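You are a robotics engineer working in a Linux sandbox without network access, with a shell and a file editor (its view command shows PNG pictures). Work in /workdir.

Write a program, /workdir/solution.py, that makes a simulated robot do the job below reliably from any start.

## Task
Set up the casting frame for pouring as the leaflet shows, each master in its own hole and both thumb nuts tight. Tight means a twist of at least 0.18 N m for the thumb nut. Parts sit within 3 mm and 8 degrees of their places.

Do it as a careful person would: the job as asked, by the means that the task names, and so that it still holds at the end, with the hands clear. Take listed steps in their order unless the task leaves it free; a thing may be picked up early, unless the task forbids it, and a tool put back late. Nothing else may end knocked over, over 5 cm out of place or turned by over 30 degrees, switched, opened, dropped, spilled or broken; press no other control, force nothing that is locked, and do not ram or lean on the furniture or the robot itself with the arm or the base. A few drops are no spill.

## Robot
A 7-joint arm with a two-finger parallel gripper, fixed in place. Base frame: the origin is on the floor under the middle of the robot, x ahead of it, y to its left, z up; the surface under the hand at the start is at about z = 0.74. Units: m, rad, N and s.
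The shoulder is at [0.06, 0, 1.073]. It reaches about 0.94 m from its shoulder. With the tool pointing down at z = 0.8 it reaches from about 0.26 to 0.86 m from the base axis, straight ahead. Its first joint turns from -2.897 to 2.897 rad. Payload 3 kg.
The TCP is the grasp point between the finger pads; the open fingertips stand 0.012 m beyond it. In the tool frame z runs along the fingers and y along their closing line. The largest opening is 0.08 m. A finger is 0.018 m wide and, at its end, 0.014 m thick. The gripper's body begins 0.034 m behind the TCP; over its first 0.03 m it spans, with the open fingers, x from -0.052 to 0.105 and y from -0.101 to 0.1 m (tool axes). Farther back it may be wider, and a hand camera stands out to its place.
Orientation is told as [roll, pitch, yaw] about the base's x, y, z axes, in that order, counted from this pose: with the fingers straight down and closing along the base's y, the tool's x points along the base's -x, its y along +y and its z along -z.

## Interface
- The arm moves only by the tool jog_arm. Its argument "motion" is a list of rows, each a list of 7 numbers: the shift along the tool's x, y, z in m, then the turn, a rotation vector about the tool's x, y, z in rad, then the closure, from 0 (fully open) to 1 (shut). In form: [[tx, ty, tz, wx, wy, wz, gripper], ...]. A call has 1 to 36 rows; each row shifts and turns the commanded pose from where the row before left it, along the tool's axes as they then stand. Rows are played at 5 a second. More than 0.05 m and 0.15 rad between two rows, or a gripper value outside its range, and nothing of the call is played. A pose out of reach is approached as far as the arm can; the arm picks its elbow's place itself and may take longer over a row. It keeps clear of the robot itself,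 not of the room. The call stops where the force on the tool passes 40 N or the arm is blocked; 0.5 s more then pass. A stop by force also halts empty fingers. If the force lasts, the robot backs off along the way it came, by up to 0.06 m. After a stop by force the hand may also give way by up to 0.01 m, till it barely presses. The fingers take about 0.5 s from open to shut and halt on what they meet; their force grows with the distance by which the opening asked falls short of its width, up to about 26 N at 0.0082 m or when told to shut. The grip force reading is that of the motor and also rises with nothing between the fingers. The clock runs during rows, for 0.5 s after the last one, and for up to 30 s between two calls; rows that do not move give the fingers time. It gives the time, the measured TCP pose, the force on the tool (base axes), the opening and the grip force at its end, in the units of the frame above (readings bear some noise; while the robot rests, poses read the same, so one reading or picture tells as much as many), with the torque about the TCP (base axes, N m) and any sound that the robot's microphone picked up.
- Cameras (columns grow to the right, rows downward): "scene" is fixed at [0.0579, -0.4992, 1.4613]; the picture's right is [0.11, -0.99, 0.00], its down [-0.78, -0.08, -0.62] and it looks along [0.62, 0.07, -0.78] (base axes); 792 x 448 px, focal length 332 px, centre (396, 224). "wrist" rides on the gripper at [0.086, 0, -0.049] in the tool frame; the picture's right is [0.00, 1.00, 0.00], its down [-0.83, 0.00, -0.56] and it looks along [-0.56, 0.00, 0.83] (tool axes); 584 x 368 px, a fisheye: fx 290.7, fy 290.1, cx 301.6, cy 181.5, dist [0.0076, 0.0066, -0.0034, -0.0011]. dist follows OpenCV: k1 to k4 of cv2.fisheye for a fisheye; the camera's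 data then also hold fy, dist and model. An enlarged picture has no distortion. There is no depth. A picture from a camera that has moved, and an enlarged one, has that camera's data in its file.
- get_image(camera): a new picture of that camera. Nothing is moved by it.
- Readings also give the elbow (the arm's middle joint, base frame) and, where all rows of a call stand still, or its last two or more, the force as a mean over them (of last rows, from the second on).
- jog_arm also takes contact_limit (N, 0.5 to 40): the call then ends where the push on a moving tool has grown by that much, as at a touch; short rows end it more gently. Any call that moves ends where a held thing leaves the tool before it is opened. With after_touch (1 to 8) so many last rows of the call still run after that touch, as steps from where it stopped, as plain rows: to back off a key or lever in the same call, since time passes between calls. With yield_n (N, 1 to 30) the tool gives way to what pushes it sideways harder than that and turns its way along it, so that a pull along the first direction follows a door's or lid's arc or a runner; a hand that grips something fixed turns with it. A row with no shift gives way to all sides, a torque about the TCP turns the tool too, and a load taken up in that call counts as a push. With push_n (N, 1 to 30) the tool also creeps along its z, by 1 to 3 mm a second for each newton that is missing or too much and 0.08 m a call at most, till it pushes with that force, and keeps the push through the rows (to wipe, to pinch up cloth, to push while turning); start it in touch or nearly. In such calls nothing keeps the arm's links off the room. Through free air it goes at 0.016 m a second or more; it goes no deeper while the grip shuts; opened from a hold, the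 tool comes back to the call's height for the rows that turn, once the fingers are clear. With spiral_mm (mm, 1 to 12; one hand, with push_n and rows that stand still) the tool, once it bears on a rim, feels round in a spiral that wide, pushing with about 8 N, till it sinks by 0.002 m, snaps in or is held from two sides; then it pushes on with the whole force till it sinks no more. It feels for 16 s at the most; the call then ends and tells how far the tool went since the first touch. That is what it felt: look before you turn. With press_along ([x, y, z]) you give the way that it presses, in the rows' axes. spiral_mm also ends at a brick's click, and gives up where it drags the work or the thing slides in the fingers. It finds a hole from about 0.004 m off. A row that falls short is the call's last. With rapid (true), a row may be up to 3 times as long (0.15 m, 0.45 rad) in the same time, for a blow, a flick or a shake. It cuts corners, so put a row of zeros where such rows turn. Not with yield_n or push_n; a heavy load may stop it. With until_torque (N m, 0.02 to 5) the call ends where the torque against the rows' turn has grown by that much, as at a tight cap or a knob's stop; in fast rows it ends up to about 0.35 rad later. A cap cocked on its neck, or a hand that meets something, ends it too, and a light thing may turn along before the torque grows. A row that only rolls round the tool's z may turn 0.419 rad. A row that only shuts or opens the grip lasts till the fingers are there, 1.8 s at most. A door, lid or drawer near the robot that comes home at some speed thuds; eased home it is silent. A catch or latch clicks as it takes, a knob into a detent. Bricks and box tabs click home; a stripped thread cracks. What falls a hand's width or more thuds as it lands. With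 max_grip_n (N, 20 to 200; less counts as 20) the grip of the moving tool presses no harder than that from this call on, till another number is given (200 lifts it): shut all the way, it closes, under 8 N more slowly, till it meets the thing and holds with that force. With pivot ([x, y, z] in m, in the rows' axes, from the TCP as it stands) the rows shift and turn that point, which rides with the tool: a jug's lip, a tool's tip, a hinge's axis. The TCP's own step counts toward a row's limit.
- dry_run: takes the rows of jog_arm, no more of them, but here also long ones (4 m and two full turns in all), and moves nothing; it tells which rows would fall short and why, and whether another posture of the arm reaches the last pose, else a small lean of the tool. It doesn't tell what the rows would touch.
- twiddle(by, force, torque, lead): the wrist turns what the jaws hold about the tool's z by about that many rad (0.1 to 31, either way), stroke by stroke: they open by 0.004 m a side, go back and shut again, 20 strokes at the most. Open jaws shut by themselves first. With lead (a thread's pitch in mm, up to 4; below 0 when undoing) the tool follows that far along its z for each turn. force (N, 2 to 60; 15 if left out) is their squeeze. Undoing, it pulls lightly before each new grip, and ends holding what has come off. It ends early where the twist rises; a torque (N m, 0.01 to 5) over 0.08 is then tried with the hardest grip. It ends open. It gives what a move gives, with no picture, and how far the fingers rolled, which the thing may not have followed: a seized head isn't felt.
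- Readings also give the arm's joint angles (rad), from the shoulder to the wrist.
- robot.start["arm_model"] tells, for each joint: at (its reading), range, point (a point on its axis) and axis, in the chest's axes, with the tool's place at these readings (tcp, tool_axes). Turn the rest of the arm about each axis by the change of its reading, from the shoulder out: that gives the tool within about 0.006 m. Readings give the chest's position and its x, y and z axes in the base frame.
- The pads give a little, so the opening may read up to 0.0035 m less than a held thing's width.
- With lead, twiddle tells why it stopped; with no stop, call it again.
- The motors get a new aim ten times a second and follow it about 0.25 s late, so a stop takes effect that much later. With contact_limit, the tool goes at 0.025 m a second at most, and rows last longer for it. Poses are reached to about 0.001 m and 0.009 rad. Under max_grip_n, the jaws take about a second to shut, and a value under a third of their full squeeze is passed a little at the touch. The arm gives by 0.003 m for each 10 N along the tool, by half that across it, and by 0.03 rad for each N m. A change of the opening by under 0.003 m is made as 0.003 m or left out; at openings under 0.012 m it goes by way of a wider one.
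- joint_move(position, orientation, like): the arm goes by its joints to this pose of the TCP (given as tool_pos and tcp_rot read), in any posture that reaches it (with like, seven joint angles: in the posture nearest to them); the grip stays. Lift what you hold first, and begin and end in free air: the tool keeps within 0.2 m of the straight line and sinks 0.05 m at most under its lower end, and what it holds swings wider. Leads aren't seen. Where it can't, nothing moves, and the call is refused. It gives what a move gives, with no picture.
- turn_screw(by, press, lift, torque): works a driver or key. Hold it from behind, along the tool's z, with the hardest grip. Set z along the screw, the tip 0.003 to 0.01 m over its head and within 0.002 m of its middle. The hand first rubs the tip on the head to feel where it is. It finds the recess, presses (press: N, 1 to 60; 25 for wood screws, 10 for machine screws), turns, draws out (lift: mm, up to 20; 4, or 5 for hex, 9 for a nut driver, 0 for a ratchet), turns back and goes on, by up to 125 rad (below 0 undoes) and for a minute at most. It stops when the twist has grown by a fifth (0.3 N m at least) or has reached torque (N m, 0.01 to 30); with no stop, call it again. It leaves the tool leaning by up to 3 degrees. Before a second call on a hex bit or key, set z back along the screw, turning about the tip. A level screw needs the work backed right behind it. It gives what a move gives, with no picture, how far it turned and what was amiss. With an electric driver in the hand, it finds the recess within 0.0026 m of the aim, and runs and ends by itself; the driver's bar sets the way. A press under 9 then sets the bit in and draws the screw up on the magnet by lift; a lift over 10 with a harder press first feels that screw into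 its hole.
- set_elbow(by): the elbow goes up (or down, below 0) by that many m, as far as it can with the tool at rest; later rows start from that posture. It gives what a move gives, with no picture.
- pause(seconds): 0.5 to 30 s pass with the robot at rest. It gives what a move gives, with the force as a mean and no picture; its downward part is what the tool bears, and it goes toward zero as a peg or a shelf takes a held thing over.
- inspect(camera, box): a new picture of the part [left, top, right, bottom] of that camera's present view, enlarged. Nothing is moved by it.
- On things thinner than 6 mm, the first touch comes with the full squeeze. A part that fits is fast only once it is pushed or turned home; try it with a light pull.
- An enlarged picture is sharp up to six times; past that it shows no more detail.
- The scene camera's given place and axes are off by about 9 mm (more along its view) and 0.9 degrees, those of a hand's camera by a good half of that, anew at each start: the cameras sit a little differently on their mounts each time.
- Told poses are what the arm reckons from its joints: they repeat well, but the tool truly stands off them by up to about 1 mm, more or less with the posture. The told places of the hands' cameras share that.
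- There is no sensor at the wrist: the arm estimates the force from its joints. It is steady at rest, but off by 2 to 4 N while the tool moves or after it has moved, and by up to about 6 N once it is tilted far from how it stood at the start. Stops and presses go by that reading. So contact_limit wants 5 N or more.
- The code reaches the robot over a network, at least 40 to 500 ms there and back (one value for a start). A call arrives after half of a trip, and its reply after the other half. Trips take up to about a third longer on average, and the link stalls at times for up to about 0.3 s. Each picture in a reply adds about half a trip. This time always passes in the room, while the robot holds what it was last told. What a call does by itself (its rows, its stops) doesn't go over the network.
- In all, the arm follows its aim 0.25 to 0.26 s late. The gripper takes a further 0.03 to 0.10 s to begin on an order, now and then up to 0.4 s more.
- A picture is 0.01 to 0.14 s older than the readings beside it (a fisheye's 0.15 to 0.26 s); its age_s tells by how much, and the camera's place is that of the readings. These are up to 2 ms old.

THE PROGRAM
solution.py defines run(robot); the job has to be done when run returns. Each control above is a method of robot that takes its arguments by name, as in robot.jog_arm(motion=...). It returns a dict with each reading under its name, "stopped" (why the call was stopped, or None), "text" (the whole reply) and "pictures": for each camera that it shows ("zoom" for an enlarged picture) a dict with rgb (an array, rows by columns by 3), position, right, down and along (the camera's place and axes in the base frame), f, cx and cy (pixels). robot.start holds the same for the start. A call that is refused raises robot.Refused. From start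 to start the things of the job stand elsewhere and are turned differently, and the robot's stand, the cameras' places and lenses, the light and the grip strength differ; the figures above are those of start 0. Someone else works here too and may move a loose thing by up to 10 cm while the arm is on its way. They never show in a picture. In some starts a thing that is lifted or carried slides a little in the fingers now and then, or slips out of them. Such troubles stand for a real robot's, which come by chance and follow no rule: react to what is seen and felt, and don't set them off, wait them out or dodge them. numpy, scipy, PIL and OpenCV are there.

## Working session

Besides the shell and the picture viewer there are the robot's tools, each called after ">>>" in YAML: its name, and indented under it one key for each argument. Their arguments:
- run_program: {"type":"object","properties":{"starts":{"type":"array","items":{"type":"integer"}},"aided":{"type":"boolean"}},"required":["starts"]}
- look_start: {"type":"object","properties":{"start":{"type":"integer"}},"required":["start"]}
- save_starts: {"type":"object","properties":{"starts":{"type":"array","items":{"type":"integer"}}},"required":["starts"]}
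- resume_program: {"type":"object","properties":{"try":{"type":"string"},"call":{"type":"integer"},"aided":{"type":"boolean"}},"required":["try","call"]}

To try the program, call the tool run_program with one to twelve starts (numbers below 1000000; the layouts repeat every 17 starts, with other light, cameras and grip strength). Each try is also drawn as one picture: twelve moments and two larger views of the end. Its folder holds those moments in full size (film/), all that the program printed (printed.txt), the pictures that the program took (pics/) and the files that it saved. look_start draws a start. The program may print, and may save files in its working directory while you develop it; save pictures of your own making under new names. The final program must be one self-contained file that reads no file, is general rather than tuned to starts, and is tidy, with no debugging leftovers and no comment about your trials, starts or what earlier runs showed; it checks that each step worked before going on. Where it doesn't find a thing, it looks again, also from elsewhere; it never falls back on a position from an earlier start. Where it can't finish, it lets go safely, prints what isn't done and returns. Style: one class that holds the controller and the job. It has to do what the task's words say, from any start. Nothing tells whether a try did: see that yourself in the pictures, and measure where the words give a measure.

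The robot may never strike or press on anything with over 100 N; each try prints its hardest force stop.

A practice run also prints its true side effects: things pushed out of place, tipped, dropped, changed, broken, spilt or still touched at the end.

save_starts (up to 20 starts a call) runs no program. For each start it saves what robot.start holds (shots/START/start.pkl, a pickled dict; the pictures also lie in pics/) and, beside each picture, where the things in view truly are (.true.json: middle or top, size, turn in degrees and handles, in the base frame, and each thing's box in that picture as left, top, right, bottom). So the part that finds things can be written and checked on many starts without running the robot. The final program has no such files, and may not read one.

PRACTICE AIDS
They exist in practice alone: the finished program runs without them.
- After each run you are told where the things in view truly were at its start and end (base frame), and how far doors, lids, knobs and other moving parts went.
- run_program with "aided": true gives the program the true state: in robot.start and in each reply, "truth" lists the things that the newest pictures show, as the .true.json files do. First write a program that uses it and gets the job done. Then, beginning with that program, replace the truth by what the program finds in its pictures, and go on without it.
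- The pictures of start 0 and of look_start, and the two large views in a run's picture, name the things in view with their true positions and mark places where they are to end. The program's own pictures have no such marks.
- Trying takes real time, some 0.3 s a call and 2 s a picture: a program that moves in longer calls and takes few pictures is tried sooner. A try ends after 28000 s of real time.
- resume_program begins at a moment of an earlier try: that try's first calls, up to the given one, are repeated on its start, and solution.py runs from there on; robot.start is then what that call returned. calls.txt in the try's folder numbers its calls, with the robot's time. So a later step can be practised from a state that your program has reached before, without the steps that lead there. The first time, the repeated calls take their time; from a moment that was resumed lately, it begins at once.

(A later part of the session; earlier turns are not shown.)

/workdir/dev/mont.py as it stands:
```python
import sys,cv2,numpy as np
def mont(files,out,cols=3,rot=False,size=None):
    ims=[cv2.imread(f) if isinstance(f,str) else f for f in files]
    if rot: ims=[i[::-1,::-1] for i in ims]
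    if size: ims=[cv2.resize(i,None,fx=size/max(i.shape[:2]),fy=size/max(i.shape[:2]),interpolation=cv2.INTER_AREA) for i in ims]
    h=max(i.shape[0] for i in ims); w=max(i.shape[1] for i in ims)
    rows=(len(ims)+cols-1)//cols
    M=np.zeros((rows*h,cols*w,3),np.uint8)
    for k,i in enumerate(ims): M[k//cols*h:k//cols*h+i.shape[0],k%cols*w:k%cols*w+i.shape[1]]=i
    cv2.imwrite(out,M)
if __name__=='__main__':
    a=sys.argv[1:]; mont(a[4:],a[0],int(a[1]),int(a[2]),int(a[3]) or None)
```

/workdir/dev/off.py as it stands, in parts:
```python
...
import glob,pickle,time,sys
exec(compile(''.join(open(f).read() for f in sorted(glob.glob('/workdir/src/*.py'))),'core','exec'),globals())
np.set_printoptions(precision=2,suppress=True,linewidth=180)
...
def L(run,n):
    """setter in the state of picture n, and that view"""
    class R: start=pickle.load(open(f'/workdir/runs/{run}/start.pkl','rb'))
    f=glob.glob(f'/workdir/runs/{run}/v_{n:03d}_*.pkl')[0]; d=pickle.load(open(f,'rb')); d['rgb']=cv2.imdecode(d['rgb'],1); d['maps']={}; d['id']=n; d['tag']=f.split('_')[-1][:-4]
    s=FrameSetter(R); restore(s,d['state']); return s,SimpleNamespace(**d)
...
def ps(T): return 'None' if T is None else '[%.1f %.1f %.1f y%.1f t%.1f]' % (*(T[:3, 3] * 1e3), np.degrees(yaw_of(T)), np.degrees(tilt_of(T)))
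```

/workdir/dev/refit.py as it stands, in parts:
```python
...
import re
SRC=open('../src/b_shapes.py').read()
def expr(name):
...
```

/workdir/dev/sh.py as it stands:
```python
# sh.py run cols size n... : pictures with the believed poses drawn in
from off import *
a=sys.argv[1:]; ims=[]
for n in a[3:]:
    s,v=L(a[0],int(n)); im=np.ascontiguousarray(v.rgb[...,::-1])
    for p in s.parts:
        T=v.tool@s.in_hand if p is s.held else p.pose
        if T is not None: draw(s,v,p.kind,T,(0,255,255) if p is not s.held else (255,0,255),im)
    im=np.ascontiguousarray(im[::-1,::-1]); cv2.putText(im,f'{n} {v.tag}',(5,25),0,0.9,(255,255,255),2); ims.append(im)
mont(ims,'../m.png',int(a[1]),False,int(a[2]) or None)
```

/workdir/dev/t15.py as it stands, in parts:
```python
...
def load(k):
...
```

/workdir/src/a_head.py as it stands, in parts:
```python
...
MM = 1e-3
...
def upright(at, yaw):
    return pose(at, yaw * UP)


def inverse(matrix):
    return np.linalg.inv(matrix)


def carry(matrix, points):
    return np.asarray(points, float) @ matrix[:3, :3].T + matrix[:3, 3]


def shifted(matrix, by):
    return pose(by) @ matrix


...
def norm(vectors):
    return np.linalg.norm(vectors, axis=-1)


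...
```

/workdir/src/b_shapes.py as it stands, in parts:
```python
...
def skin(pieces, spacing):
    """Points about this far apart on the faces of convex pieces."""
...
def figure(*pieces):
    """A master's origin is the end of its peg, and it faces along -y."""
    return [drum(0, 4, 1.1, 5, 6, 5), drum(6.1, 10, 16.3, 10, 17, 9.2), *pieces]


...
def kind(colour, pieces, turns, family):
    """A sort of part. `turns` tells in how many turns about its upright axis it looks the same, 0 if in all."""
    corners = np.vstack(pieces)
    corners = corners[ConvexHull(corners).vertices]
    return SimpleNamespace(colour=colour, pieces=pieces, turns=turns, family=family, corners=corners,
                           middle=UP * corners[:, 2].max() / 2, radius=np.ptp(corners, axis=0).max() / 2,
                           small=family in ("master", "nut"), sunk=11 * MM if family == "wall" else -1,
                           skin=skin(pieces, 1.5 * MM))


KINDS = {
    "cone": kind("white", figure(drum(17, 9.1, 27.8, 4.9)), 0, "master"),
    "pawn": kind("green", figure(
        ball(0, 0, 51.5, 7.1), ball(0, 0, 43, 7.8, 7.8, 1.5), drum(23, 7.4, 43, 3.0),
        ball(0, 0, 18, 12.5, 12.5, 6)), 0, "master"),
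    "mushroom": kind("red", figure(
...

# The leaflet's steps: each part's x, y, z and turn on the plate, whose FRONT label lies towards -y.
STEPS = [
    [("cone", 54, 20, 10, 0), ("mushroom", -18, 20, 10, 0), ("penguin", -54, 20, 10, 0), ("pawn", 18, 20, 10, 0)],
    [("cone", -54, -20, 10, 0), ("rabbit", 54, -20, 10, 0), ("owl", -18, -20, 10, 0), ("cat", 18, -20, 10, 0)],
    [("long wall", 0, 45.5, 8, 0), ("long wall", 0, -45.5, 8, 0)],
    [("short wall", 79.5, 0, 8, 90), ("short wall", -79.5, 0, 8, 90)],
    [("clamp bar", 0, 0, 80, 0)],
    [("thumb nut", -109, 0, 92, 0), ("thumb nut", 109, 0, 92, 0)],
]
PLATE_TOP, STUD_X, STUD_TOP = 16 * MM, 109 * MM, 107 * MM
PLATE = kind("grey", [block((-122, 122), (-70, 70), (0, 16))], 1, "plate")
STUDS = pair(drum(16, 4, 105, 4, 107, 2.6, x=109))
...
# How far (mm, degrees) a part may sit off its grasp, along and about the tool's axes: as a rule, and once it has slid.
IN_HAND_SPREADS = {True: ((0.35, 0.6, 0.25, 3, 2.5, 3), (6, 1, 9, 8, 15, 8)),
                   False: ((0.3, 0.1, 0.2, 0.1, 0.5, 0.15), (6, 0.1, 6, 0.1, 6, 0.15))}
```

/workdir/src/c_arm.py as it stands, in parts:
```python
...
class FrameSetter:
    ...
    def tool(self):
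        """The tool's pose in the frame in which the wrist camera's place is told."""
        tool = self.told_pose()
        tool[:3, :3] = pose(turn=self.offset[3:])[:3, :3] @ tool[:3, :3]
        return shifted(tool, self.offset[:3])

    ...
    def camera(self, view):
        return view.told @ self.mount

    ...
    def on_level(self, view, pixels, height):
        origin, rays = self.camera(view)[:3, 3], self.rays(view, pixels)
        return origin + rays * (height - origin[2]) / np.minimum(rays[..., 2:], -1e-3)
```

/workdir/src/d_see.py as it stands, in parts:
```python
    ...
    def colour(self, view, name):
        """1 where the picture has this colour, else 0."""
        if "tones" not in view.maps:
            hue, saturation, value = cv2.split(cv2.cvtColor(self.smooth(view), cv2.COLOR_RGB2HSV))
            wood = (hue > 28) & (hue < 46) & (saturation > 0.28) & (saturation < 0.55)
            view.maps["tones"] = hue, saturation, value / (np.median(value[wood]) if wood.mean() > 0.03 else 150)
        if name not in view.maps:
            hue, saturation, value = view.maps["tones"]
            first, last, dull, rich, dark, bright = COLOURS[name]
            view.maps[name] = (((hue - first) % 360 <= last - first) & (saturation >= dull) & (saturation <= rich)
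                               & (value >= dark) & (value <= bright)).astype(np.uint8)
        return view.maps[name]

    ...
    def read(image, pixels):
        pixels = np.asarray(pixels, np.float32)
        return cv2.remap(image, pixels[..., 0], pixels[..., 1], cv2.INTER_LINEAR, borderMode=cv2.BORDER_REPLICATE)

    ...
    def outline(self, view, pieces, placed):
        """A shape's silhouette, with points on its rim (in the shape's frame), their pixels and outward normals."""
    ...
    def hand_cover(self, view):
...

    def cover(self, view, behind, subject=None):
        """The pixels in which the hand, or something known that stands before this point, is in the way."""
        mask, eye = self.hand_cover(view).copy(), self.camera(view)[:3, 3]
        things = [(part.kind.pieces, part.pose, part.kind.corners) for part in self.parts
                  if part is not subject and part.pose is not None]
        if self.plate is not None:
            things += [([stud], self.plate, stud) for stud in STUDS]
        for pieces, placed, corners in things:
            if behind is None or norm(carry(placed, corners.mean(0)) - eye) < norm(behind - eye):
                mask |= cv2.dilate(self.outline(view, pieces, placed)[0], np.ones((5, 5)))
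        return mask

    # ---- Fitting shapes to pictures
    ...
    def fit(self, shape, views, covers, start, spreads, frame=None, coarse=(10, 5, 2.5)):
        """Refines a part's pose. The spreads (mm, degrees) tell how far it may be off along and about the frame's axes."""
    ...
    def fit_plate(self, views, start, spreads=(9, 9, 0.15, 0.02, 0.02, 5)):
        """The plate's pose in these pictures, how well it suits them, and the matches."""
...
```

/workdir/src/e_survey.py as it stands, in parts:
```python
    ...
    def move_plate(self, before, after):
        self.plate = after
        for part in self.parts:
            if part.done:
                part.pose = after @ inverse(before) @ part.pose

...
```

```bash
cd /workdir/dev && python3 sh.py 015_start3 4 400 571 572 573 574 575 576 577 578 579 580 586 587 && grep -n "" ../runs/015_start3/log.txt | tail -60
```

```text
1267:4432.7 #2442  fit v809 0.65 moved [0.3 0.3 -0.0 y-0.3 t1.4]
1268:4432.7 #2442  fit v809 0.58 moved [13.0 1.2 7.8 y-1.9 t11.3]
1269:4432.7 #2442  fit v809 0.50 moved [21.0 4.2 16.0 y-2.6 t26.9]
1270:4432.7 #2442  measure_held [-0.  -0.3 21.1] [  2.6   0.8 179.7] TRUE d[-1.   0.9 -4.9] tilt 179 vs 6
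1271:4432.7 #2443  fit_plate v810 0.47 moved [16.1 -1.0 0.0 y0.9 t0.0]
1272:4437.5 #2445  lower False miss [-0.3  0.1  2.5]
1273:4438.8 #2446       ! jog_arm stopped in row 3: the force on the tool changed by as much a force: [1.1, -2.4, 1.3] wrist_torque: [-0.13, 0.18, 0.29] width: 0.0292
1274:4439.7 #2447  rise 5.6
1275:4442.4 #2449  lower False miss [-0.1 -0.  -0.3]
1276:4442.4 #2450  fit v811 0.69 moved [-0.0 0.4 0.1 y0.1 t0.9]
1277:4442.4 #2450  fit v811 0.88 moved [-0.4 -0.4 0.6 y-2.0 t3.8]
1278:4442.4 #2450  fit v811 0.63 moved [-7.9 -2.2 -4.3 y2.8 t13.8]
1279:4442.4 #2450  measure_held [-0.8  0.4 20.5] [ -3.8  -4.2 178. ] TRUE d[-1.1  0.5 -4. ] tilt 175 vs 5
1280:4442.4 #2451  fit_plate v812 0.49 moved [13.5 0.3 0.0 y0.0 t0.0]
1281:4447.0 #2453  lower False miss [-0.5 -1.2 -0. ]
1282:4448.9 #2454       ! jog_arm stopped in row 6: the force on the tool changed by as much a force: [-0.3, -2.5, 2.6] wrist_torque: [-0.21, 0.13, 0.27] width: 0.0288
1283:4449.8 #2455  rise 11.1
1284:4452.3 #2457  lower False miss [ 0.2 -0.3  0.6]
1285:4452.3 #2458  fit v813 0.62 moved [0.2 -1.2 0.1 y0.1 t4.0]
1286:4452.3 #2458  fit v813 0.80 moved [-5.8 -0.5 1.9 y0.5 t30.4]
1287:4452.3 #2458  fit v813 0.79 moved [-5.7 -0.5 8.0 y-6.5 t30.4]
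1288:4452.3 #2458  measure_held [-6.5  0.6 18.4] [-50.3  -8.9 171.6] TRUE d[ 1.6  0.3 -2.6] tilt 137 vs 30
1289:4452.3 #2459  fit_plate v814 0.44 moved [-17.8 0.0 -0.0 y0.1 t0.0]
1290:4457.7 #2460       ! jog_arm stopped in row 20: the force on the tool changed by as much  force: [-0.6, -1.4, 0.7] wrist_torque: [-0.19, -0.21, 0.19] width: 0.0288
1291:4457.7 #2460  lower True miss [-1.2 -3.4  4. ]
1292:4458.5 #2461  rise 4.3
1293:4461.9 #2463  lower False miss [ 0.2 -0.2 -0.1]
1294:4461.9 #2464  fit v815 0.86 moved [0.2 -0.3 -0.1 y-0.6 t2.1]
1295:4461.9 #2464  measure_held [-6.4  1.  18.5] [-48.8 -12.  171.8] TRUE d[ 1.5  0.8 -3.3] tilt 167 vs 2
1296:4461.9 #2465  fit_plate v816 0.28 moved [-2.7 11.2 -0.0 y-0.1 t0.0]
1297:4463.9 #2466       ! jog_arm stopped in row 3: the force on the tool changed by as much a force: [0.8, -1.9, 0.7] wrist_torque: [-0.17, 0.02, 0.11] width: 0.0288
1298:4463.9 #2466  lower True miss [ 0.6 -0.1  3.4]
1299:4464.8 #2467  rise 4.6
1300:4467.3 #2469  lower False miss [-0.2  0.1  0.1]
1301:4467.3 #2470  fit v817 0.90 moved [0.3 -0.3 -0.1 y0.3 t2.0]
1302:4467.3 #2470  measure_held [-6.4  0.9 18.6] [-48.9 -11.3 172.6] TRUE d[ 2.   0.4 -4. ] tilt 166 vs 0
1303:4467.3 #2471  fit_plate v818 0.32 moved [-10.3 13.6 0.0 y-0.2 t0.0]
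1304:4472.5 #2473  lower False miss [1.1 0.4 2.4]
1305:4474.1 #2474       ! jog_arm stopped in row 5: the force on the tool changed by as much a force: [1.7, -2.4, -0.8] wrist_torque: [-0.25, 0.12, 0.1] width: 0.0286
1306:4475.0 #2475  rise 6.3
1307:4477.7 #2477  lower False miss [ 0.  -0.2 -0.2]
1308:4477.7 #2478  fit v819 0.37 moved [-0.0 -0.1 -0.2 y-0.9 t1.0]
1309:4477.7 #2478  fit v819 0.87 moved [-0.1 0.7 -5.7 y0.6 t20.9]
1310:4477.7 #2478  fit v819 0.85 moved [-0.3 0.9 0.2 y-2.6 t20.7]
1311:4477.7 #2478  measure_held [-9.7  0.4 23.2] [  18.6    7.8 -178.4] TRUE d[ 2.3 -2.5  9.1] tilt 8 vs 20
1312:4477.7 #2479  fit_plate v820 0.34 moved [1.4 -15.2 -0.0 y-0.7 t0.0]
1313:4485.1 #2480  lower False miss [-0.2 -0.7  0.1]
1314:4487.0 #2481       ! jog_arm stopped in row 6: the force on the tool changed by as much a force: [0.0, -0.9, 1.2] wrist_torque: [-0.31, 0.0, 0.24] width: 0.0286
1315:4487.8 #2482  rise 10.2
1316:4490.8 #2484  lower False miss [ 0.8 -0.3 -0.7]
1317:4490.8 #2485  fit v821 0.82 moved [0.1 -0.0 0.1 y-0.1 t1.5]
1318:4490.8 #2485  fit v821 0.88 moved [0.4 -0.0 0.4 y0.3 t1.0]
1319:4490.8 #2485  fit v821 0.87 moved [0.3 -0.1 6.3 y4.0 t0.2]
1320:4490.8 #2485  measure_held [-9.6  0.4 23.1] [  17.8    9.9 -178.3] TRUE d[ 7.9  1.  -7.4] tilt 170 vs 2
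1321:4490.8 #2486  fit_plate v822 0.46 moved [12.5 1.6 0.0 y0.9 t0.0]
1322:4495.2 #2488  lower False miss [-0.1  0.6  0.5]
1323:4496.5 #2489       ! jog_arm stopped in row 4: the force on the tool changed by as much a force: [1.7, 0.8, -1.2] wrist_torque: [-0.39, 0.1, 0.25] width: 0.0286
1324:4497.4 #2490  rise 9.8
1325:4497.4 #2490  SETBACK in insert the thumb nut does not go home
1326:4497.4 #2490  END real 4414
```

View /workdir/m.png

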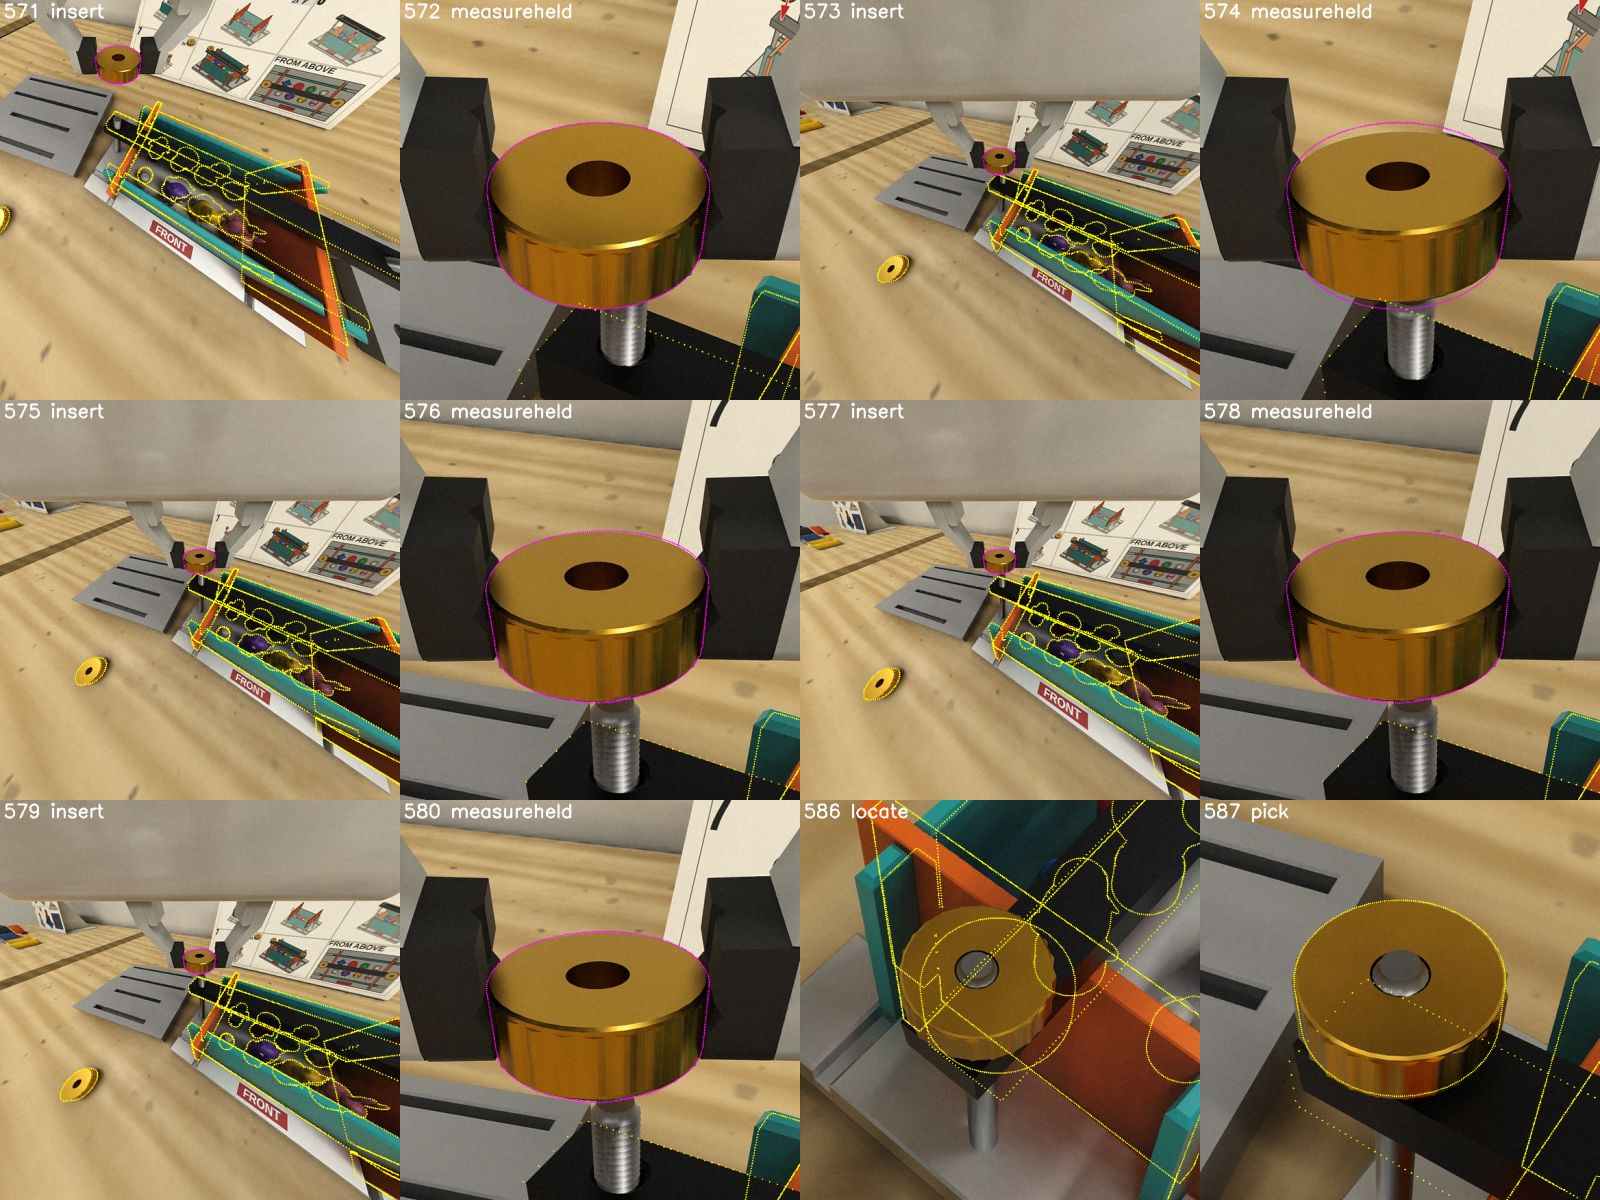

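```bash
cd /workdir && grep -n "=====\|twiddle\|tighten" runs/015_start3/log.txt | cut -c1-230; grep -n "=====" runs/015_start0/log.txt | tail -4; grep -n "twiddle" runs/015_start3/calls.txt runs/010_start0/calls.txt | cut -c1-300 | head -20; ls runs/015_start3/state_* | tr '\n' ' ' | sed 's/runs.015_start3.state_//g'
```

```text
8: 169.6 #76  ===== cone 0 real 197
62: 476.6 #215  ===== mushroom 1 real 421
84: 540.4 #252  ===== penguin 2 real 469
158:1218.1 #555  ===== pawn 3 real 1094
176:1278.9 #592  ===== cone 4 real 1134
194:1342.7 #629  ===== rabbit 5 real 1177
248:1556.5 #743  ===== owl 6 real 1336
302:1821.8 #883  ===== cat 7 real 1549
322:1895.1 #922  ===== long wall 8 real 1601
342:1953.0 #959  ===== long wall 9 real 1655
361:2009.0 #996  ===== short wall 10 real 1703
380:2076.3 #1033  ===== short wall 11 real 1772
399:2143.5 #1070  ===== clamp bar 12 real 1842
606:3036.0 #1617  ===== thumb nut 13 real 2477
667:3278.3 #1742       ! twiddle  force: [1.0, -1.1, 0.7] wrist_torque: [-0.1, -0.02, 0.12] width: 0.0447 fingers rolled: 18.5
668:3337.5 #1743       ! twiddle  force: [0.3, -1.0, 0.4] wrist_torque: [-0.09, 0.01, 0.03] width: 0.0445 fingers rolled: 15.708
669:3409.2 #1744       ! twiddle the grip shut on nothing force: [1.0, -2.0, 0.6] wrist_torque: [0.03, -0.02, 0.02] width: 0.0 fingers rolled: 10.297
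670:3412.0 #1746  tighten False
221: 934.9 #525  ===== long wall 9 real 812
241: 986.3 #562  ===== short wall 10 real 860
261:1048.5 #599  ===== short wall 11 real 933
284:1110.0 #636  ===== clamp bar 12 real 1004
runs/015_start3/calls.txt:1742:1742 3278.3 s twiddle
runs/015_start3/calls.txt:1743:1743 3337.5 s twiddle
runs/015_start3/calls.txt:1744:1744 3409.2 s twiddle
runs/010_start0/calls.txt:453:453 479.5 s twiddle
runs/010_start0/calls.txt:455:455 540.5 s twiddle
runs/010_start0/calls.txt:457:457 558.3 s twiddle
runs/010_start0/calls.txt:459:459 560.5 s twiddle
runs/010_start0/calls.txt:495:495 653.5 s twiddle
runs/010_start0/calls.txt:497:497 712.7 s twiddle
runs/010_start0/calls.txt:499:499 774.3 s twiddle
runs/010_start0/calls.txt:501:501 813.0 s twiddle
0076_fit_part.pkl 0082_plan_placing.pkl 0095_empty_hand.pkl 0133_plan_placing.pkl 0146_empty_hand.pkl 0184_plan_placing.pkl 0215_fit_part.pkl 0221_plan_placing.pkl 0252_fit_part.pkl 0258_plan_placing.pkl 0268_empty_hand.pkl 0296_plan_placing.pkl 0306_empty_hand.pkl 0334_plan_placing.pkl 0344_empty_hand.pkl 0372_plan_placing.pkl 0382_empty_hand.pkl 0410_plan_placing.pkl 0420_empty_hand.pkl 0448_plan_placing.pkl 0458_empty_hand.pkl 0486_plan_placing.pkl 0496_empty_hand.pkl 0524_plan_placing.pkl 0555_fit_part.pkl 0561_plan_placing.pkl 0592_fit_part.pkl 0598_plan_placing.pkl 0629_fit_part.pkl 0635_plan_placing.pkl 0661_plan_placing.pkl 0674_empty_hand.pkl 0712_plan_placing.pkl 0743_fit_part.pkl 0749_plan_placing.pkl 0762_empty_hand.pkl 0801_plan_placing.pkl 0814_empty_hand.pkl 0852_plan_placing.pkl 0883_fit_part.pkl 0889_plan_placing.pkl 0922_fit_part.pkl 0928_plan_placing.pkl 0959_fit_part.pkl 0965_plan_placing.pkl 0996_fit_part.pkl 1002_plan_placing.pkl 1033_fit_part.pkl 1039_plan_placing.pkl 1070_fit_part.pkl 1076_plan_placing.pkl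 1089_empty_hand.pkl 1127_plan_placing.pkl 1140_empty_hand.pkl 1178_plan_placing.pkl 1191_empty_hand.pkl 1229_plan_placing.pkl 1242_empty_hand.pkl 1280_plan_placing.pkl 1293_empty_hand.pkl 1331_plan_placing.pkl 1344_empty_hand.pkl 1382_plan_placing.pkl 1395_empty_hand.pkl 1433_plan_placing.pkl 1446_empty_hand.pkl 1484_plan_placing.pkl 1497_empty_hand.pkl 1535_plan_placing.pkl 1548_empty_hand.pkl 1586_plan_placing.pkl 1617_fit_part.pkl 1623_empty_hand.pkl 1623_plan_placing.pkl 1651_empty_hand.pkl 1651_plan_placing.pkl 1679_plan_placing.pkl 1752_plan_placing.pkl 1763_empty_hand.pkl 1792_plan_placing.pkl 1803_empty_hand.pkl 1831_plan_placing.pkl 1914_empty_hand.pkl 1953_plan_placing.pkl 2028_empty_hand.pkl 2066_empty_hand.pkl 2066_plan_placing.pkl 2094_plan_placing.pkl 2174_empty_hand.pkl 2212_plan_placing.pkl 2288_empty_hand.pkl 2326_plan_placing.pkl 2367_empty_hand.pkl 2405_plan_placing.pkl end.pkl 
```

```bash
cd /workdir && ls runs/015_start3 | grep -v "^v_\|^state_"; cat runs/015_start3/printed.txt | head -40; python3 - <<'E'
import pickle,glob
d=pickle.load(open(glob.glob('/workdir/runs/015_start3/v_587_*')[0],'rb'))
for t in d['truth']: print(t)
E
```

```text
calls.txt
film
film.png
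log.txt
pics
printed.txt
solution.py
start.pkl
Trying again: the hand has no room with the cone as it is held.
Trying again: the hand has no room with the cone as it is held.
Trying again: the fingers missed the penguin.
Trying again: the fingers missed the penguin.
Trying again: the fingers missed the penguin.
Trying again: the fingers missed the penguin.
Trying again: the fingers missed the penguin.
Trying again: the fingers missed the penguin.
Trying again: the fingers missed the penguin.
Trying again: the hand has no room with the rabbit as it is held.
Trying again: the hand has no room with the owl as it is held.
Trying again: the hand has no room with the owl as it is held.
Trying again: the plate is not where it was.
Trying again: the plate is not where it was.
Trying again: the plate is not where it was.
Trying again: the plate is not where it was.
Trying again: the plate is not where it was.
Trying again: the plate is not where it was.
Trying again: the plate is not where it was.
Trying again: the plate is not where it was.
Trying again: the plate is not where it was.
Trying again: the plate is not where it was.
Trying again: there is no way to grasp the thumb nut.
Trying again: there is no way to grasp the thumb nut.
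Trying again: the thumb nut slipped out of the fingers.
Trying again: the thumb nut slipped out of the fingers.
Trying again: the thumb nut does not go home.
Trying again: the thumb nut does not go home.
Trying again: there is no way to grasp the thumb nut.
Trying again: the thumb nut does not go home.
Trying again: the thumb nut does not go home.
Trying again: the thumb nut does not sit in the fingers as it should.
Trying again: the thumb nut does not go home.
Not done: the thumb nut could not be put in its place.
{'name': 'casting plate', 'centre': [0.618, -0.084, 0.794], 'size': [0.244, 0.14, 0.107], 'yaw': -96.0, 'tilt': 0, 'foot_top_z': [0.74, 0.847]}
{'name': 'locating cone', 'centre': [0.604, -0.028, 0.764], 'size': [0.02, 0.02, 0.028], 'yaw': -78.0, 'tilt': 0, 'foot_top_z': [0.75, 0.778]}
{'name': 'owl master', 'centre': [0.599, -0.064, 0.779], 'size': [0.027, 0.023, 0.059], 'yaw': -96.0, 'tilt': 0, 'foot_top_z': [0.75, 0.809]}
{'name': 'cat master', 'centre': [0.597, -0.102, 0.777], 'size': [0.024, 0.023, 0.056], 'yaw': -96.0, 'tilt': 0, 'foot_top_z': [0.75, 0.805]}
{'name': 'rabbit master', 'centre': [0.594, -0.136, 0.776], 'size': [0.02, 0.027, 0.053], 'yaw': -96.0, 'tilt': 0, 'foot_top_z': [0.75, 0.803]}
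{'name': 'penguin master', 'centre': [0.644, -0.033, 0.777], 'size': [0.031, 0.027, 0.054], 'yaw': -95.0, 'tilt': 0, 'foot_top_z': [0.75, 0.804]}
{'name': 'mushroom master', 'centre': [0.64, -0.069, 0.774], 'size': [0.027, 0.026, 0.049], 'yaw': -100.0, 'tilt': 0, 'foot_top_z': [0.75, 0.799]}
{'name': 'pawn master', 'centre': [0.636, -0.104, 0.779], 'size': [0.025, 0.025, 0.059], 'yaw': -77.0, 'tilt': 0, 'foot_top_z': [0.75, 0.808]}
{'name': 'locating cone', 'centre': [0.632, -0.14, 0.764], 'size': [0.02, 0.02, 0.028], 'yaw': 148.0, 'tilt': 0, 'foot_top_z': [0.75, 0.778]}
{'name': 'long wall', 'centre': [0.663, -0.088, 0.785], 'size': [0.19, 0.006, 0.072], 'yaw': -96.0, 'tilt': 0, 'foot_top_z': [0.749, 0.821]}
{'name': 'short wall', 'centre': [0.626, -0.005, 0.785], 'size': [0.122, 0.006, 0.072], 'yaw': 174.0, 'tilt': 0, 'foot_top_z': [0.749, 0.821]}
{'name': 'long wall', 'centre': [0.573, -0.079, 0.785], 'size': [0.19, 0.006, 0.072], 'yaw': -96.0, 'tilt': 0, 'foot_top_z': [0.749, 0.821]}
{'name': 'short wall', 'centre': [0.609, -0.162, 0.785], 'size': [0.122, 0.006, 0.072], 'yaw': 174.0, 'tilt': 0, 'foot_top_z': [0.749, 0.821]}
{'name': 'clamp bar', 'centre': [0.618, -0.084, 0.833], 'size': [0.238, 0.02, 0.012], 'yaw': -96.0, 'tilt': 4, 'foot_top_z': [0.818, 0.849]}
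{'name': 'thumb nut', 'centre': [0.475, 0.122, 0.747], 'size': [0.03, 0.03, 0.014], 'yaw': 61.0, 'tilt': 0, 'foot_top_z': [0.74, 0.754]}
{'name': 'thumb nut', 'centre': [0.629, 0.021, 0.839], 'size': [0.03, 0.03, 0.014], 'yaw': 122.0, 'tilt': 0, 'foot_top_z': [0.832, 0.846]}
```

```bash
cd /workdir && cp -r src bak/src_ctx5_start && python3 - <<'E'
import re
def sub(f, a, b, n=1):
    p='/workdir/src/'+f; t=open(p).read()
    assert t.count(a)>=1, (f,a)
    assert n==0 or t.count(a)==n, (f,a,t.count(a))
    open(p,'w').write(t.replace(a,b))

# ---- shapes
sub('b_shapes.py','''
# The leaflet's steps''','''# To the pads, the penguin with its flippers, feet and tail is one lump.
KINDS["penguin"].skin = skin([*figure(), np.vstack(KINDS["penguin"].pieces[2:])], 1.5 * MM)

# The leaflet's steps''')
sub('b_shapes.py','''    [("long wall", 0, 45.5, 8, 0), ("long wall", 0, -45.5, 8, 0)],
    [("short wall", 79.5, 0, 8, 90), ("short wall", -79.5, 0, 8, 90)],
    [("clamp bar", 0, 0, 80, 0)],
    [("thumb nut", -109, 0, 92, 0), ("thumb nut", 109, 0, 92, 0)],
]
''','''    [("long wall", 0, 45.5, 8.8, 0), ("long wall", 0, -45.5, 8.8, 0)],
    [("short wall", 79.5, 0, 8.8, 90), ("short wall", -79.5, 0, 8.8, 90)],
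    [("clamp bar", 0, 0, 80.8, 0)],
    [("thumb nut", -109, 0, 92.8, 0), ("thumb nut", 109, 0, 92.8, 0)],
]
WALLS = kind("teal or orange", [carry(upright(np.array(at) * MM, np.radians(turn)), piece)
                                for name, *at, turn in STEPS[2] + STEPS[3] for piece in KINDS[name].pieces], 2, "frame")
''')
sub('b_shapes.py','''sunk=11 * MM if family == "wall" else -1,''','''sunk={"wall": 11 * MM, "frame": 20 * MM}.get(family, -1),''')
sub('b_shapes.py','''IN_HAND_SPREADS = {True: ((0.35, 0.6, 0.25, 3, 2.5, 3)''','''IN_HAND_SPREADS = {True: ((1, 0.6, 0.25, 3, 1.2, 3)''')

# ---- seeing
sub('d_see.py','''        if name not in view.maps:
            hue, saturation, value = view.maps["tones"]''','''        if " or " in name:
            return np.maximum.reduce([self.colour(view, either) for either in name.split(" or ")])
        if name not in view.maps:
            hue, saturation, value = view.maps["tones"]''')
sub('d_see.py','''    def cover(self, view, behind, subject=None):
        """The pixels in which the hand, or something known that stands before this point, is in the way."""
        mask, eye = self.hand_cover(view).copy(), self.camera(view)[:3, 3]
        things = [(part.kind.pieces, part.pose, part.kind.corners) for part in self.parts
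                  if part is not subject and part.pose is not None]
        if self.plate is not None:
            things += [([stud], self.plate, stud) for stud in STUDS]
        for pieces, placed, corners in things:
            if behind is None or norm(carry(placed, corners.mean(0)) - eye) < norm(behind - eye):
                mask |= cv2.dilate(self.outline(view, pieces, placed)[0], np.ones((5, 5)))
        return mask
''','''    def cover(self, view, behind, *subjects):
        """The pixels in which the hand, or something known that stands before this point, is in the way."""
        mask, eye = self.hand_cover(view).copy(), self.camera(view)[:3, 3]
        things = [(part.kind.pieces, part.pose, part.kind.skin[::11]) for part in self.parts
                  if part.pose is not None and not any(part is subject for subject in subjects)]
        if self.plate is not None:
            things += [([stud], self.plate, stud) for stud in STUDS]
        for pieces, placed, points in things:
            sights = carry(placed, points) - eye
            if behind is None or norm(sights[(sights @ (behind - eye) / norm(sights)).argmax()]) < norm(behind - eye):
                mask |= cv2.dilate(self.outline(view, pieces, placed)[0], np.ones((5, 5)))
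        return mask
''')
E
cat > dev/t20.py <<'E'
# frame tracking by the walls
from off import *
run=sys.argv[1]
for n in sys.argv[2:]:
    s,v=L(run,int(n)); t=[t for t in v.truth if 'plate' in t['name']]
    s0,_=L(run,int(os.environ.get('REF',n))); ref=s0.plate
    if s.held is not None: s.held.pose=v.tool@s.in_hand
    out=[]
    for off in (0,0),(4,-3),(-8,5):
        start=shifted(ref,np.r_[off,0]*MM); s.move_plate(s.plate,start)
        t0=time.time(); cov=[s.cover(v,None,*[p for p in s.parts if p.step<4])]
        T,sc=s.fit(WALLS,[v],cov,start,(9,9,0.15,0.02,0.02,5)); out.append('%s %.2f'%(ps(inverse(ref)@T),sc))
    print(n,v.tag,*out,'%.1fs'%(time.time()-t0))
print(ps(ref),t)
E
cd dev; ls ../runs/015_start0/v_20[0-9]* ../runs/015_start0/v_21[0-2]* | xargs -n1 basename | tr '\n' ' '; REF=200 python3 t20.py 015_start0 201 202 203 209 240; sed -n 380,412p ../runs/015_start3/log.txt | cut -c1-160
```

```text
v_200_insert.pkl v_201_locate.pkl v_202_locate.pkl v_203_locate.pkl v_204_locate.pkl v_205_locate.pkl v_206_locate.pkl v_207_pick.pkl v_208_measureheld.pkl v_209_insert.pkl v_210_measureheld.pkl v_211_survey.pkl v_212_survey.pkl 201 locate [0.7 -0.3 0.0 y-0.5 t0.0] 0.95 [0.7 -0.3 0.0 y-0.5 t0.0] 0.95 [0.7 -0.3 0.0 y-0.5 t0.0] 0.95 0.0s
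202 locate [0.5 0.6 -0.1 y-0.5 t0.0] 0.89 [0.5 0.5 -0.1 y-0.5 t0.0] 0.89 [0.5 0.6 -0.1 y-0.5 t0.0] 0.89 0.0s
203 locate [0.8 -0.3 -0.1 y-0.5 t0.0] 0.95 [0.8 -0.3 -0.1 y-0.5 t0.0] 0.95 [0.8 -0.3 -0.1 y-0.5 t0.0] 0.95 0.0s
209 insert [0.2 0.1 -0.1 y-0.2 t0.0] 0.78 [0.2 0.1 -0.1 y-0.1 t0.0] 0.78 [0.2 0.0 -0.1 y-0.1 t0.0] 0.78 0.0s
240 insert [0.1 0.7 -0.2 y-0.3 t0.0] 0.75 [0.1 0.7 -0.2 y-0.3 t0.0] 0.75 [0.1 0.7 -0.2 y-0.3 t0.0] 0.75 0.0s
[637.6 -42.6 739.7 y-87.7 t0.0] [{'name': 'casting plate', 'centre': [0.638, -0.043, 0.794], 'size': [0.244, 0.14, 0.107], 'yaw': -88.0, 'tilt': 0, 'foot_top_z': [0.74, 0.847]}]
2076.3 #1033  ===== short wall 11 real 1772
2087.0 #1039  fit_anew v348 [563.5 166.3 745.5 y97.7 t0.2] 0.96
2087.0 #1039  plan_placing at [-18.   0.  68.] pitch 12 w 6.0 goal [620.8 -8.2 747.7 y-5.0 t0.0]
2091.3 #1042  fit v351 0.96 moved [-0.1 -0.1 0.0 y-0.0 t0.0]
2097.5 #1046  lower False miss [ 0.2 -0.3  0.3]
2101.1 #1049  pick width 5.5 force [-0.6, -1.1, -1.5] [-3.6  0.  70.7] [ 0.  11.9 -0. ]
2106.4 #1051  fit v352 0.95 moved [0.1 -0.2 0.0 y0.1 t0.1]
2106.4 #1051  measure_held [-3.7 -0.2 70.6] [-0.  11.8  0.1] TRUE d[-1.1  0.6 -0.3] tilt 0 vs 0
2106.4 #1052  fit_plate v353 0.74 moved [0.0 0.6 0.0 y0.0 t0.0]
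2111.4 #1055  lower False miss [ 0.2 -1.  -0.1]
2111.4 #1056  fit v354 0.94 moved [0.1 -0.2 0.0 y0.1 t0.1]
2111.4 #1056  measure_held [-3.6 -0.2 70.6] [-0.  11.8  0.1] TRUE d[-1.4  0.9 -0.3] tilt 1 vs 0
2111.4 #1057  fit_plate v355 0.65 moved [-0.3 -0.5 -0.1 y0.5 t0.0]
2114.8 #1059  lower False miss [-0.2  0.4 -0.6]
2128.4 #1061       ! jog_arm stopped in row 25: the force on the tool changed by as much  force: [-3.2, -1.0, 2.2] wrist_torque: [-0.17, 0.22, 0.02] width: 0.00
2128.4 #1061  insert [2.2 -0.1 1.9 y-0.1 t0.2]
2143.5 #1070  fit_anew v356 [621.5 -7.0 748.5 y-4.8 t0.7] 0.90
2143.5 #1070  is_home True [1.2 0.9 0.8 y-0.3 t0.7]
2143.5 #1070  fit_part [1.2 0.9 0.8 y-0.3 t0.7]
2143.5 #1070  ===== clamp bar 12 real 1842
2156.4 #1076  fit_anew v359 [720.4 -350.8 739.6 y73.5 t0.1] 0.95
2156.4 #1076  plan_placing at [ 0.   0.  13.5] pitch 0 w 20.0 goal [614.0 -87.1 819.7 y85.5 t0.0]
2164.9 #1079  fit v362 0.98 moved [0.2 0.1 0.0 y0.0 t0.0]
2171.3 #1083  lower False miss [ 0.1  0.6 -0.2]
2175.1 #1086  pick width 19.7 force [-0.5, 0.6, -2.2] [ 0.6  0.  13.2] [ 0.  -0.1 -0. ]
2179.4 #1088  fit v363 0.75 moved [0.1 0.1 -0.2 y0.0 t0.6]
2179.4 #1088  fit v363 0.00 moved [-11.0 -0.0 1.4 y-0.1 t8.3]
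2179.4 #1088  fit v363 0.00 moved [-7.1 -0.2 6.3 y-0.1 t6.5]
2179.4 #1088  measure_held [ 0.5  0.1 13.4] [-0.  -0.7  0. ] TRUE d[-0.5 -1.   2.2] tilt 0 vs 1
2179.4 #1089  fit_plate v364 0.00 moved [-2.0 5.0 0.0 y0.0 t0.0]
2179.4 #1089  SETBACK in insert the plate is not where it was
2180.8 #1090  plan_parking clamp bar at [ 0.7 -0.1 13.4] pitch 1 w 19.7 goal [428.0 -470.0 739.7 y-30.0 t0.0]
2186.0 #1092  fit v365 0.79 moved [0.2 0.0 -0.4 y0.2 t1.5]
```

```bash
cd /workdir && cat > dev/t21.py <<'E'
# plate edges against walls, with 2-3 walls on
from off import *
run=sys.argv[1]; s0,_=L(run,int(sys.argv[2])); ref=s0.plate
for n in range(int(sys.argv[2]),int(sys.argv[3])):
    s,v=L(run,n); t=[t for t in v.truth if 'plate' in t['name']]
    if s.held is not None: s.held.pose=v.tool@s.in_hand
    if v.tag not in('insert','locate') or (v.tag=='locate' and norm((s.on_level(v,v.rgb.shape[1::-1]/np.array(2),.78)-ref[:3,3])[:2])>.11): continue
    walls=[p for p in s.parts if p.kind.family=='wall' and p is not s.held and norm((s.plate@p.place-p.pose)[:3,3])<.006]
    if not walls: continue
    sh=SimpleNamespace(colour='teal or orange',sunk=20*MM,pieces=[carry(p.place,q) for p in walls for q in p.kind.pieces])
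    cov=[s.cover(v,None,*[p for p in s.parts if p.step<2 or any(p is w for w in walls)])]
    T,sc=s.fit(sh,[v],cov,ref,(9,9,0.15,0.02,0.02,5)); P,a,_=s.fit_plate([v],ref)
    print(n,v.tag,len(walls),'walls %s %.2f'%(ps(inverse(ref)@T),sc),'  edges %s %.2f'%(ps(inverse(ref)@P),a),t and (t[0]['centre'],t[0]['yaw']))
print(ps(ref))
E
cd dev; python3 t21.py 015_start0 160 212;  python3 t21.py 015_start3 318 366
```

```text
168 locate 1 walls [-0.2 -0.1 0.1 y0.0 t0.0] 0.93   edges [-0.3 -0.1 0.0 y-0.1 t0.0] 0.75 ([0.638, -0.043, 0.794], -88.0)
169 locate 1 walls [-0.3 0.7 0.2 y-0.2 t0.0] 0.88   edges [-0.3 -0.1 -0.0 y0.0 t0.0] 0.74 ([0.638, -0.043, 0.794], -88.0)
170 locate 1 walls [0.1 -0.4 0.0 y0.1 t0.0] 0.94   edges [-0.1 -0.1 0.0 y-0.0 t0.0] 0.77 ([0.638, -0.043, 0.794], -88.0)
176 insert 1 walls [0.1 0.3 0.1 y-0.1 t0.0] 0.91   edges [0.5 0.2 -0.0 y-0.3 t0.0] 0.73 ([0.638, -0.043, 0.794], -88.0)
178 insert 1 walls [0.4 0.9 0.1 y-0.2 t0.0] 0.77   edges [0.8 0.3 -0.0 y-0.2 t0.0] 0.72 ([0.638, -0.043, 0.794], -88.0)
179 locate 2 walls [0.1 0.8 -0.0 y0.0 t0.0] 0.80   edges [-0.0 -1.3 0.0 y-0.1 t0.0] 0.71 ([0.638, -0.043, 0.794], -88.0)
180 locate 2 walls [1.1 0.6 0.1 y0.7 t0.0] 0.73   edges [-0.2 0.5 -0.0 y0.0 t0.0] 0.47 ([0.638, -0.043, 0.794], -88.0)
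181 locate 2 walls [1.4 0.4 0.1 y-0.0 t0.0] 0.93   edges [0.2 -0.3 0.0 y-0.0 t0.0] 0.81 ([0.638, -0.043, 0.794], -88.0)
187 insert 2 walls [-1.1 0.5 0.0 y-0.1 t0.0] 0.81   edges [-0.6 0.6 -0.1 y-0.0 t0.0] 0.75 ([0.638, -0.043, 0.794], -88.0)
189 insert 2 walls [-0.4 0.7 -0.0 y-0.1 t0.0] 0.70   edges [-0.1 0.8 -0.1 y-0.2 t0.0] 0.71 ([0.638, -0.043, 0.794], -88.0)
190 locate 3 walls [-0.3 1.5 -0.0 y-0.5 t0.0] 0.85   edges [1.3 0.4 -0.0 y-0.1 t0.0] 0.72 ([0.638, -0.043, 0.794], -88.0)
191 locate 3 walls [0.1 2.2 0.0 y-0.2 t0.0] 0.90   edges [-0.2 0.7 -0.0 y-0.0 t0.0] 0.67 ([0.638, -0.043, 0.794], -88.0)
192 locate 3 walls [0.3 0.6 -0.0 y-0.3 t0.0] 0.92   edges [-11.2 11.3 0.0 y2.1 t0.0] 0.13 ([0.638, -0.043, 0.794], -88.0)
198 insert 3 walls [0.2 -0.1 -0.0 y-0.5 t0.0] 0.90   edges [-0.3 -0.9 -0.0 y0.2 t0.0] 0.68 ([0.638, -0.043, 0.794], -88.0)
200 insert 3 walls [0.5 -0.1 0.0 y-0.5 t0.0] 0.89   edges [0.5 -1.2 -0.0 y0.1 t0.0] 0.68 ([0.638, -0.043, 0.794], -88.0)
201 locate 4 walls [0.8 -1.0 0.1 y-0.2 t0.0] 0.89   edges [-1.2 -0.5 0.0 y0.0 t0.0] 0.78 ([0.638, -0.043, 0.794], -88.0)
202 locate 4 walls [0.2 0.6 -0.1 y-0.3 t0.0] 0.93   edges [-0.1 -0.8 -0.0 y-0.0 t0.0] 0.64 ([0.638, -0.043, 0.794], -88.0)
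203 locate 4 walls [0.3 -1.1 0.1 y-0.3 t0.0] 0.95   edges [0.4 15.7 0.0 y0.9 t0.0] 0.15 ([0.638, -0.043, 0.794], -88.0)
209 insert 4 walls [-0.1 -0.5 -0.1 y0.1 t0.0] 0.80   edges [-13.9 4.0 0.0 y1.1 t0.0] 0.06 ([0.638, -0.043, 0.794], -88.0)
[638.6 -42.8 739.7 y-88.0 t0.0]
323 locate 1 walls [0.6 -0.4 0.0 y0.1 t0.0] 0.93   edges [0.1 -0.1 0.0 y-0.0 t0.0] 0.78 ([0.615, -0.086, 0.794], -95.0)
324 locate 1 walls [0.5 0.8 0.2 y0.2 t0.0] 0.82   edges [-0.1 0.3 -0.0 y0.0 t0.0] 0.78 ([0.615, -0.086, 0.794], -95.0)
325 locate 1 walls [0.8 0.0 0.0 y-0.0 t0.0] 0.94   edges [0.3 0.3 0.0 y0.1 t0.0] 0.79 ([0.615, -0.086, 0.794], -95.0)
331 insert 1 walls [0.4 0.8 0.0 y-0.1 t0.0] 0.77   edges [-0.0 0.3 -0.1 y-0.2 t0.0] 0.75 ([0.615, -0.086, 0.794], -95.0)
333 insert 1 walls [0.5 1.9 -0.0 y-0.1 t0.0] 0.69   edges [-0.2 0.4 -0.0 y-0.1 t0.0] 0.82 ([0.615, -0.086, 0.794], -95.0)
334 locate 2 walls [-0.4 0.7 0.1 y0.1 t0.0] 0.88   edges [-0.3 0.1 0.0 y0.0 t0.0] 0.88 ([0.615, -0.086, 0.794], -95.0)
335 locate 2 walls [-0.5 0.7 0.2 y-0.2 t0.0] 0.76   edges [-0.6 0.6 0.0 y0.0 t0.0] 0.46 ([0.615, -0.086, 0.794], -95.0)
336 locate 2 walls [0.5 1.1 0.1 y-0.0 t0.0] 0.89   edges [-0.1 0.4 0.1 y0.0 t0.0] 0.90 ([0.615, -0.086, 0.794], -95.0)
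342 insert 2 walls [0.3 -0.2 0.0 y0.0 t0.0] 0.70   edges [0.2 -0.1 -0.1 y-0.1 t0.0] 0.78 ([0.615, -0.086, 0.794], -95.0)
344 insert 2 walls [0.5 -0.0 0.1 y0.0 t0.0] 0.71   edges [0.2 -0.2 -0.1 y0.0 t0.0] 0.82 ([0.615, -0.086, 0.794], -95.0)
345 locate 3 walls [-0.6 0.2 -0.1 y-0.2 t0.0] 0.85   edges [1.1 -0.2 -0.0 y-0.0 t0.0] 0.71 ([0.615, -0.086, 0.794], -95.0)
346 locate 3 walls [-0.5 1.4 -0.0 y-0.1 t0.0] 0.77   edges [-0.2 -0.3 0.0 y0.1 t0.0] 0.68 ([0.615, -0.086, 0.794], -95.0)
347 locate 3 walls [-0.3 -0.1 -0.0 y-0.1 t0.0] 0.89   edges [17.8 -4.3 -0.0 y3.5 t0.0] 0.13 ([0.615, -0.086, 0.794], -95.0)
353 insert 3 walls [0.9 0.9 0.1 y-0.4 t0.0] 0.85   edges [0.1 0.5 0.0 y0.0 t0.0] 0.74 ([0.615, -0.086, 0.794], -95.0)
355 insert 3 walls [0.5 0.6 0.2 y-0.4 t0.0] 0.88   edges [-0.1 -0.1 -0.1 y0.5 t0.0] 0.65 ([0.615, -0.086, 0.794], -95.0)
356 locate 4 walls [0.2 1.5 0.0 y0.3 t0.0] 0.90   edges [-1.2 0.7 -0.0 y0.0 t0.0] 0.74 ([0.615, -0.086, 0.794], -95.0)
357 locate 4 walls [-1.0 2.6 0.0 y0.2 t0.0] 0.93   edges [-0.3 0.4 0.0 y-0.0 t0.0] 0.82 ([0.615, -0.086, 0.794], -95.0)
358 locate 4 walls [-0.6 1.1 -0.1 y-0.1 t0.0] 0.85   edges [-14.1 -11.9 -0.0 y0.8 t0.0] 0.10 ([0.615, -0.086, 0.794], -95.0)
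364 insert 4 walls [-0.8 0.5 -0.0 y0.0 t0.0] 0.67   edges [-6.0 5.1 0.0 y0.1 t0.0] 0.01 ([0.615, -0.086, 0.794], -95.0)
[614.0 -87.2 739.7 y-95.0 t0.0]
```

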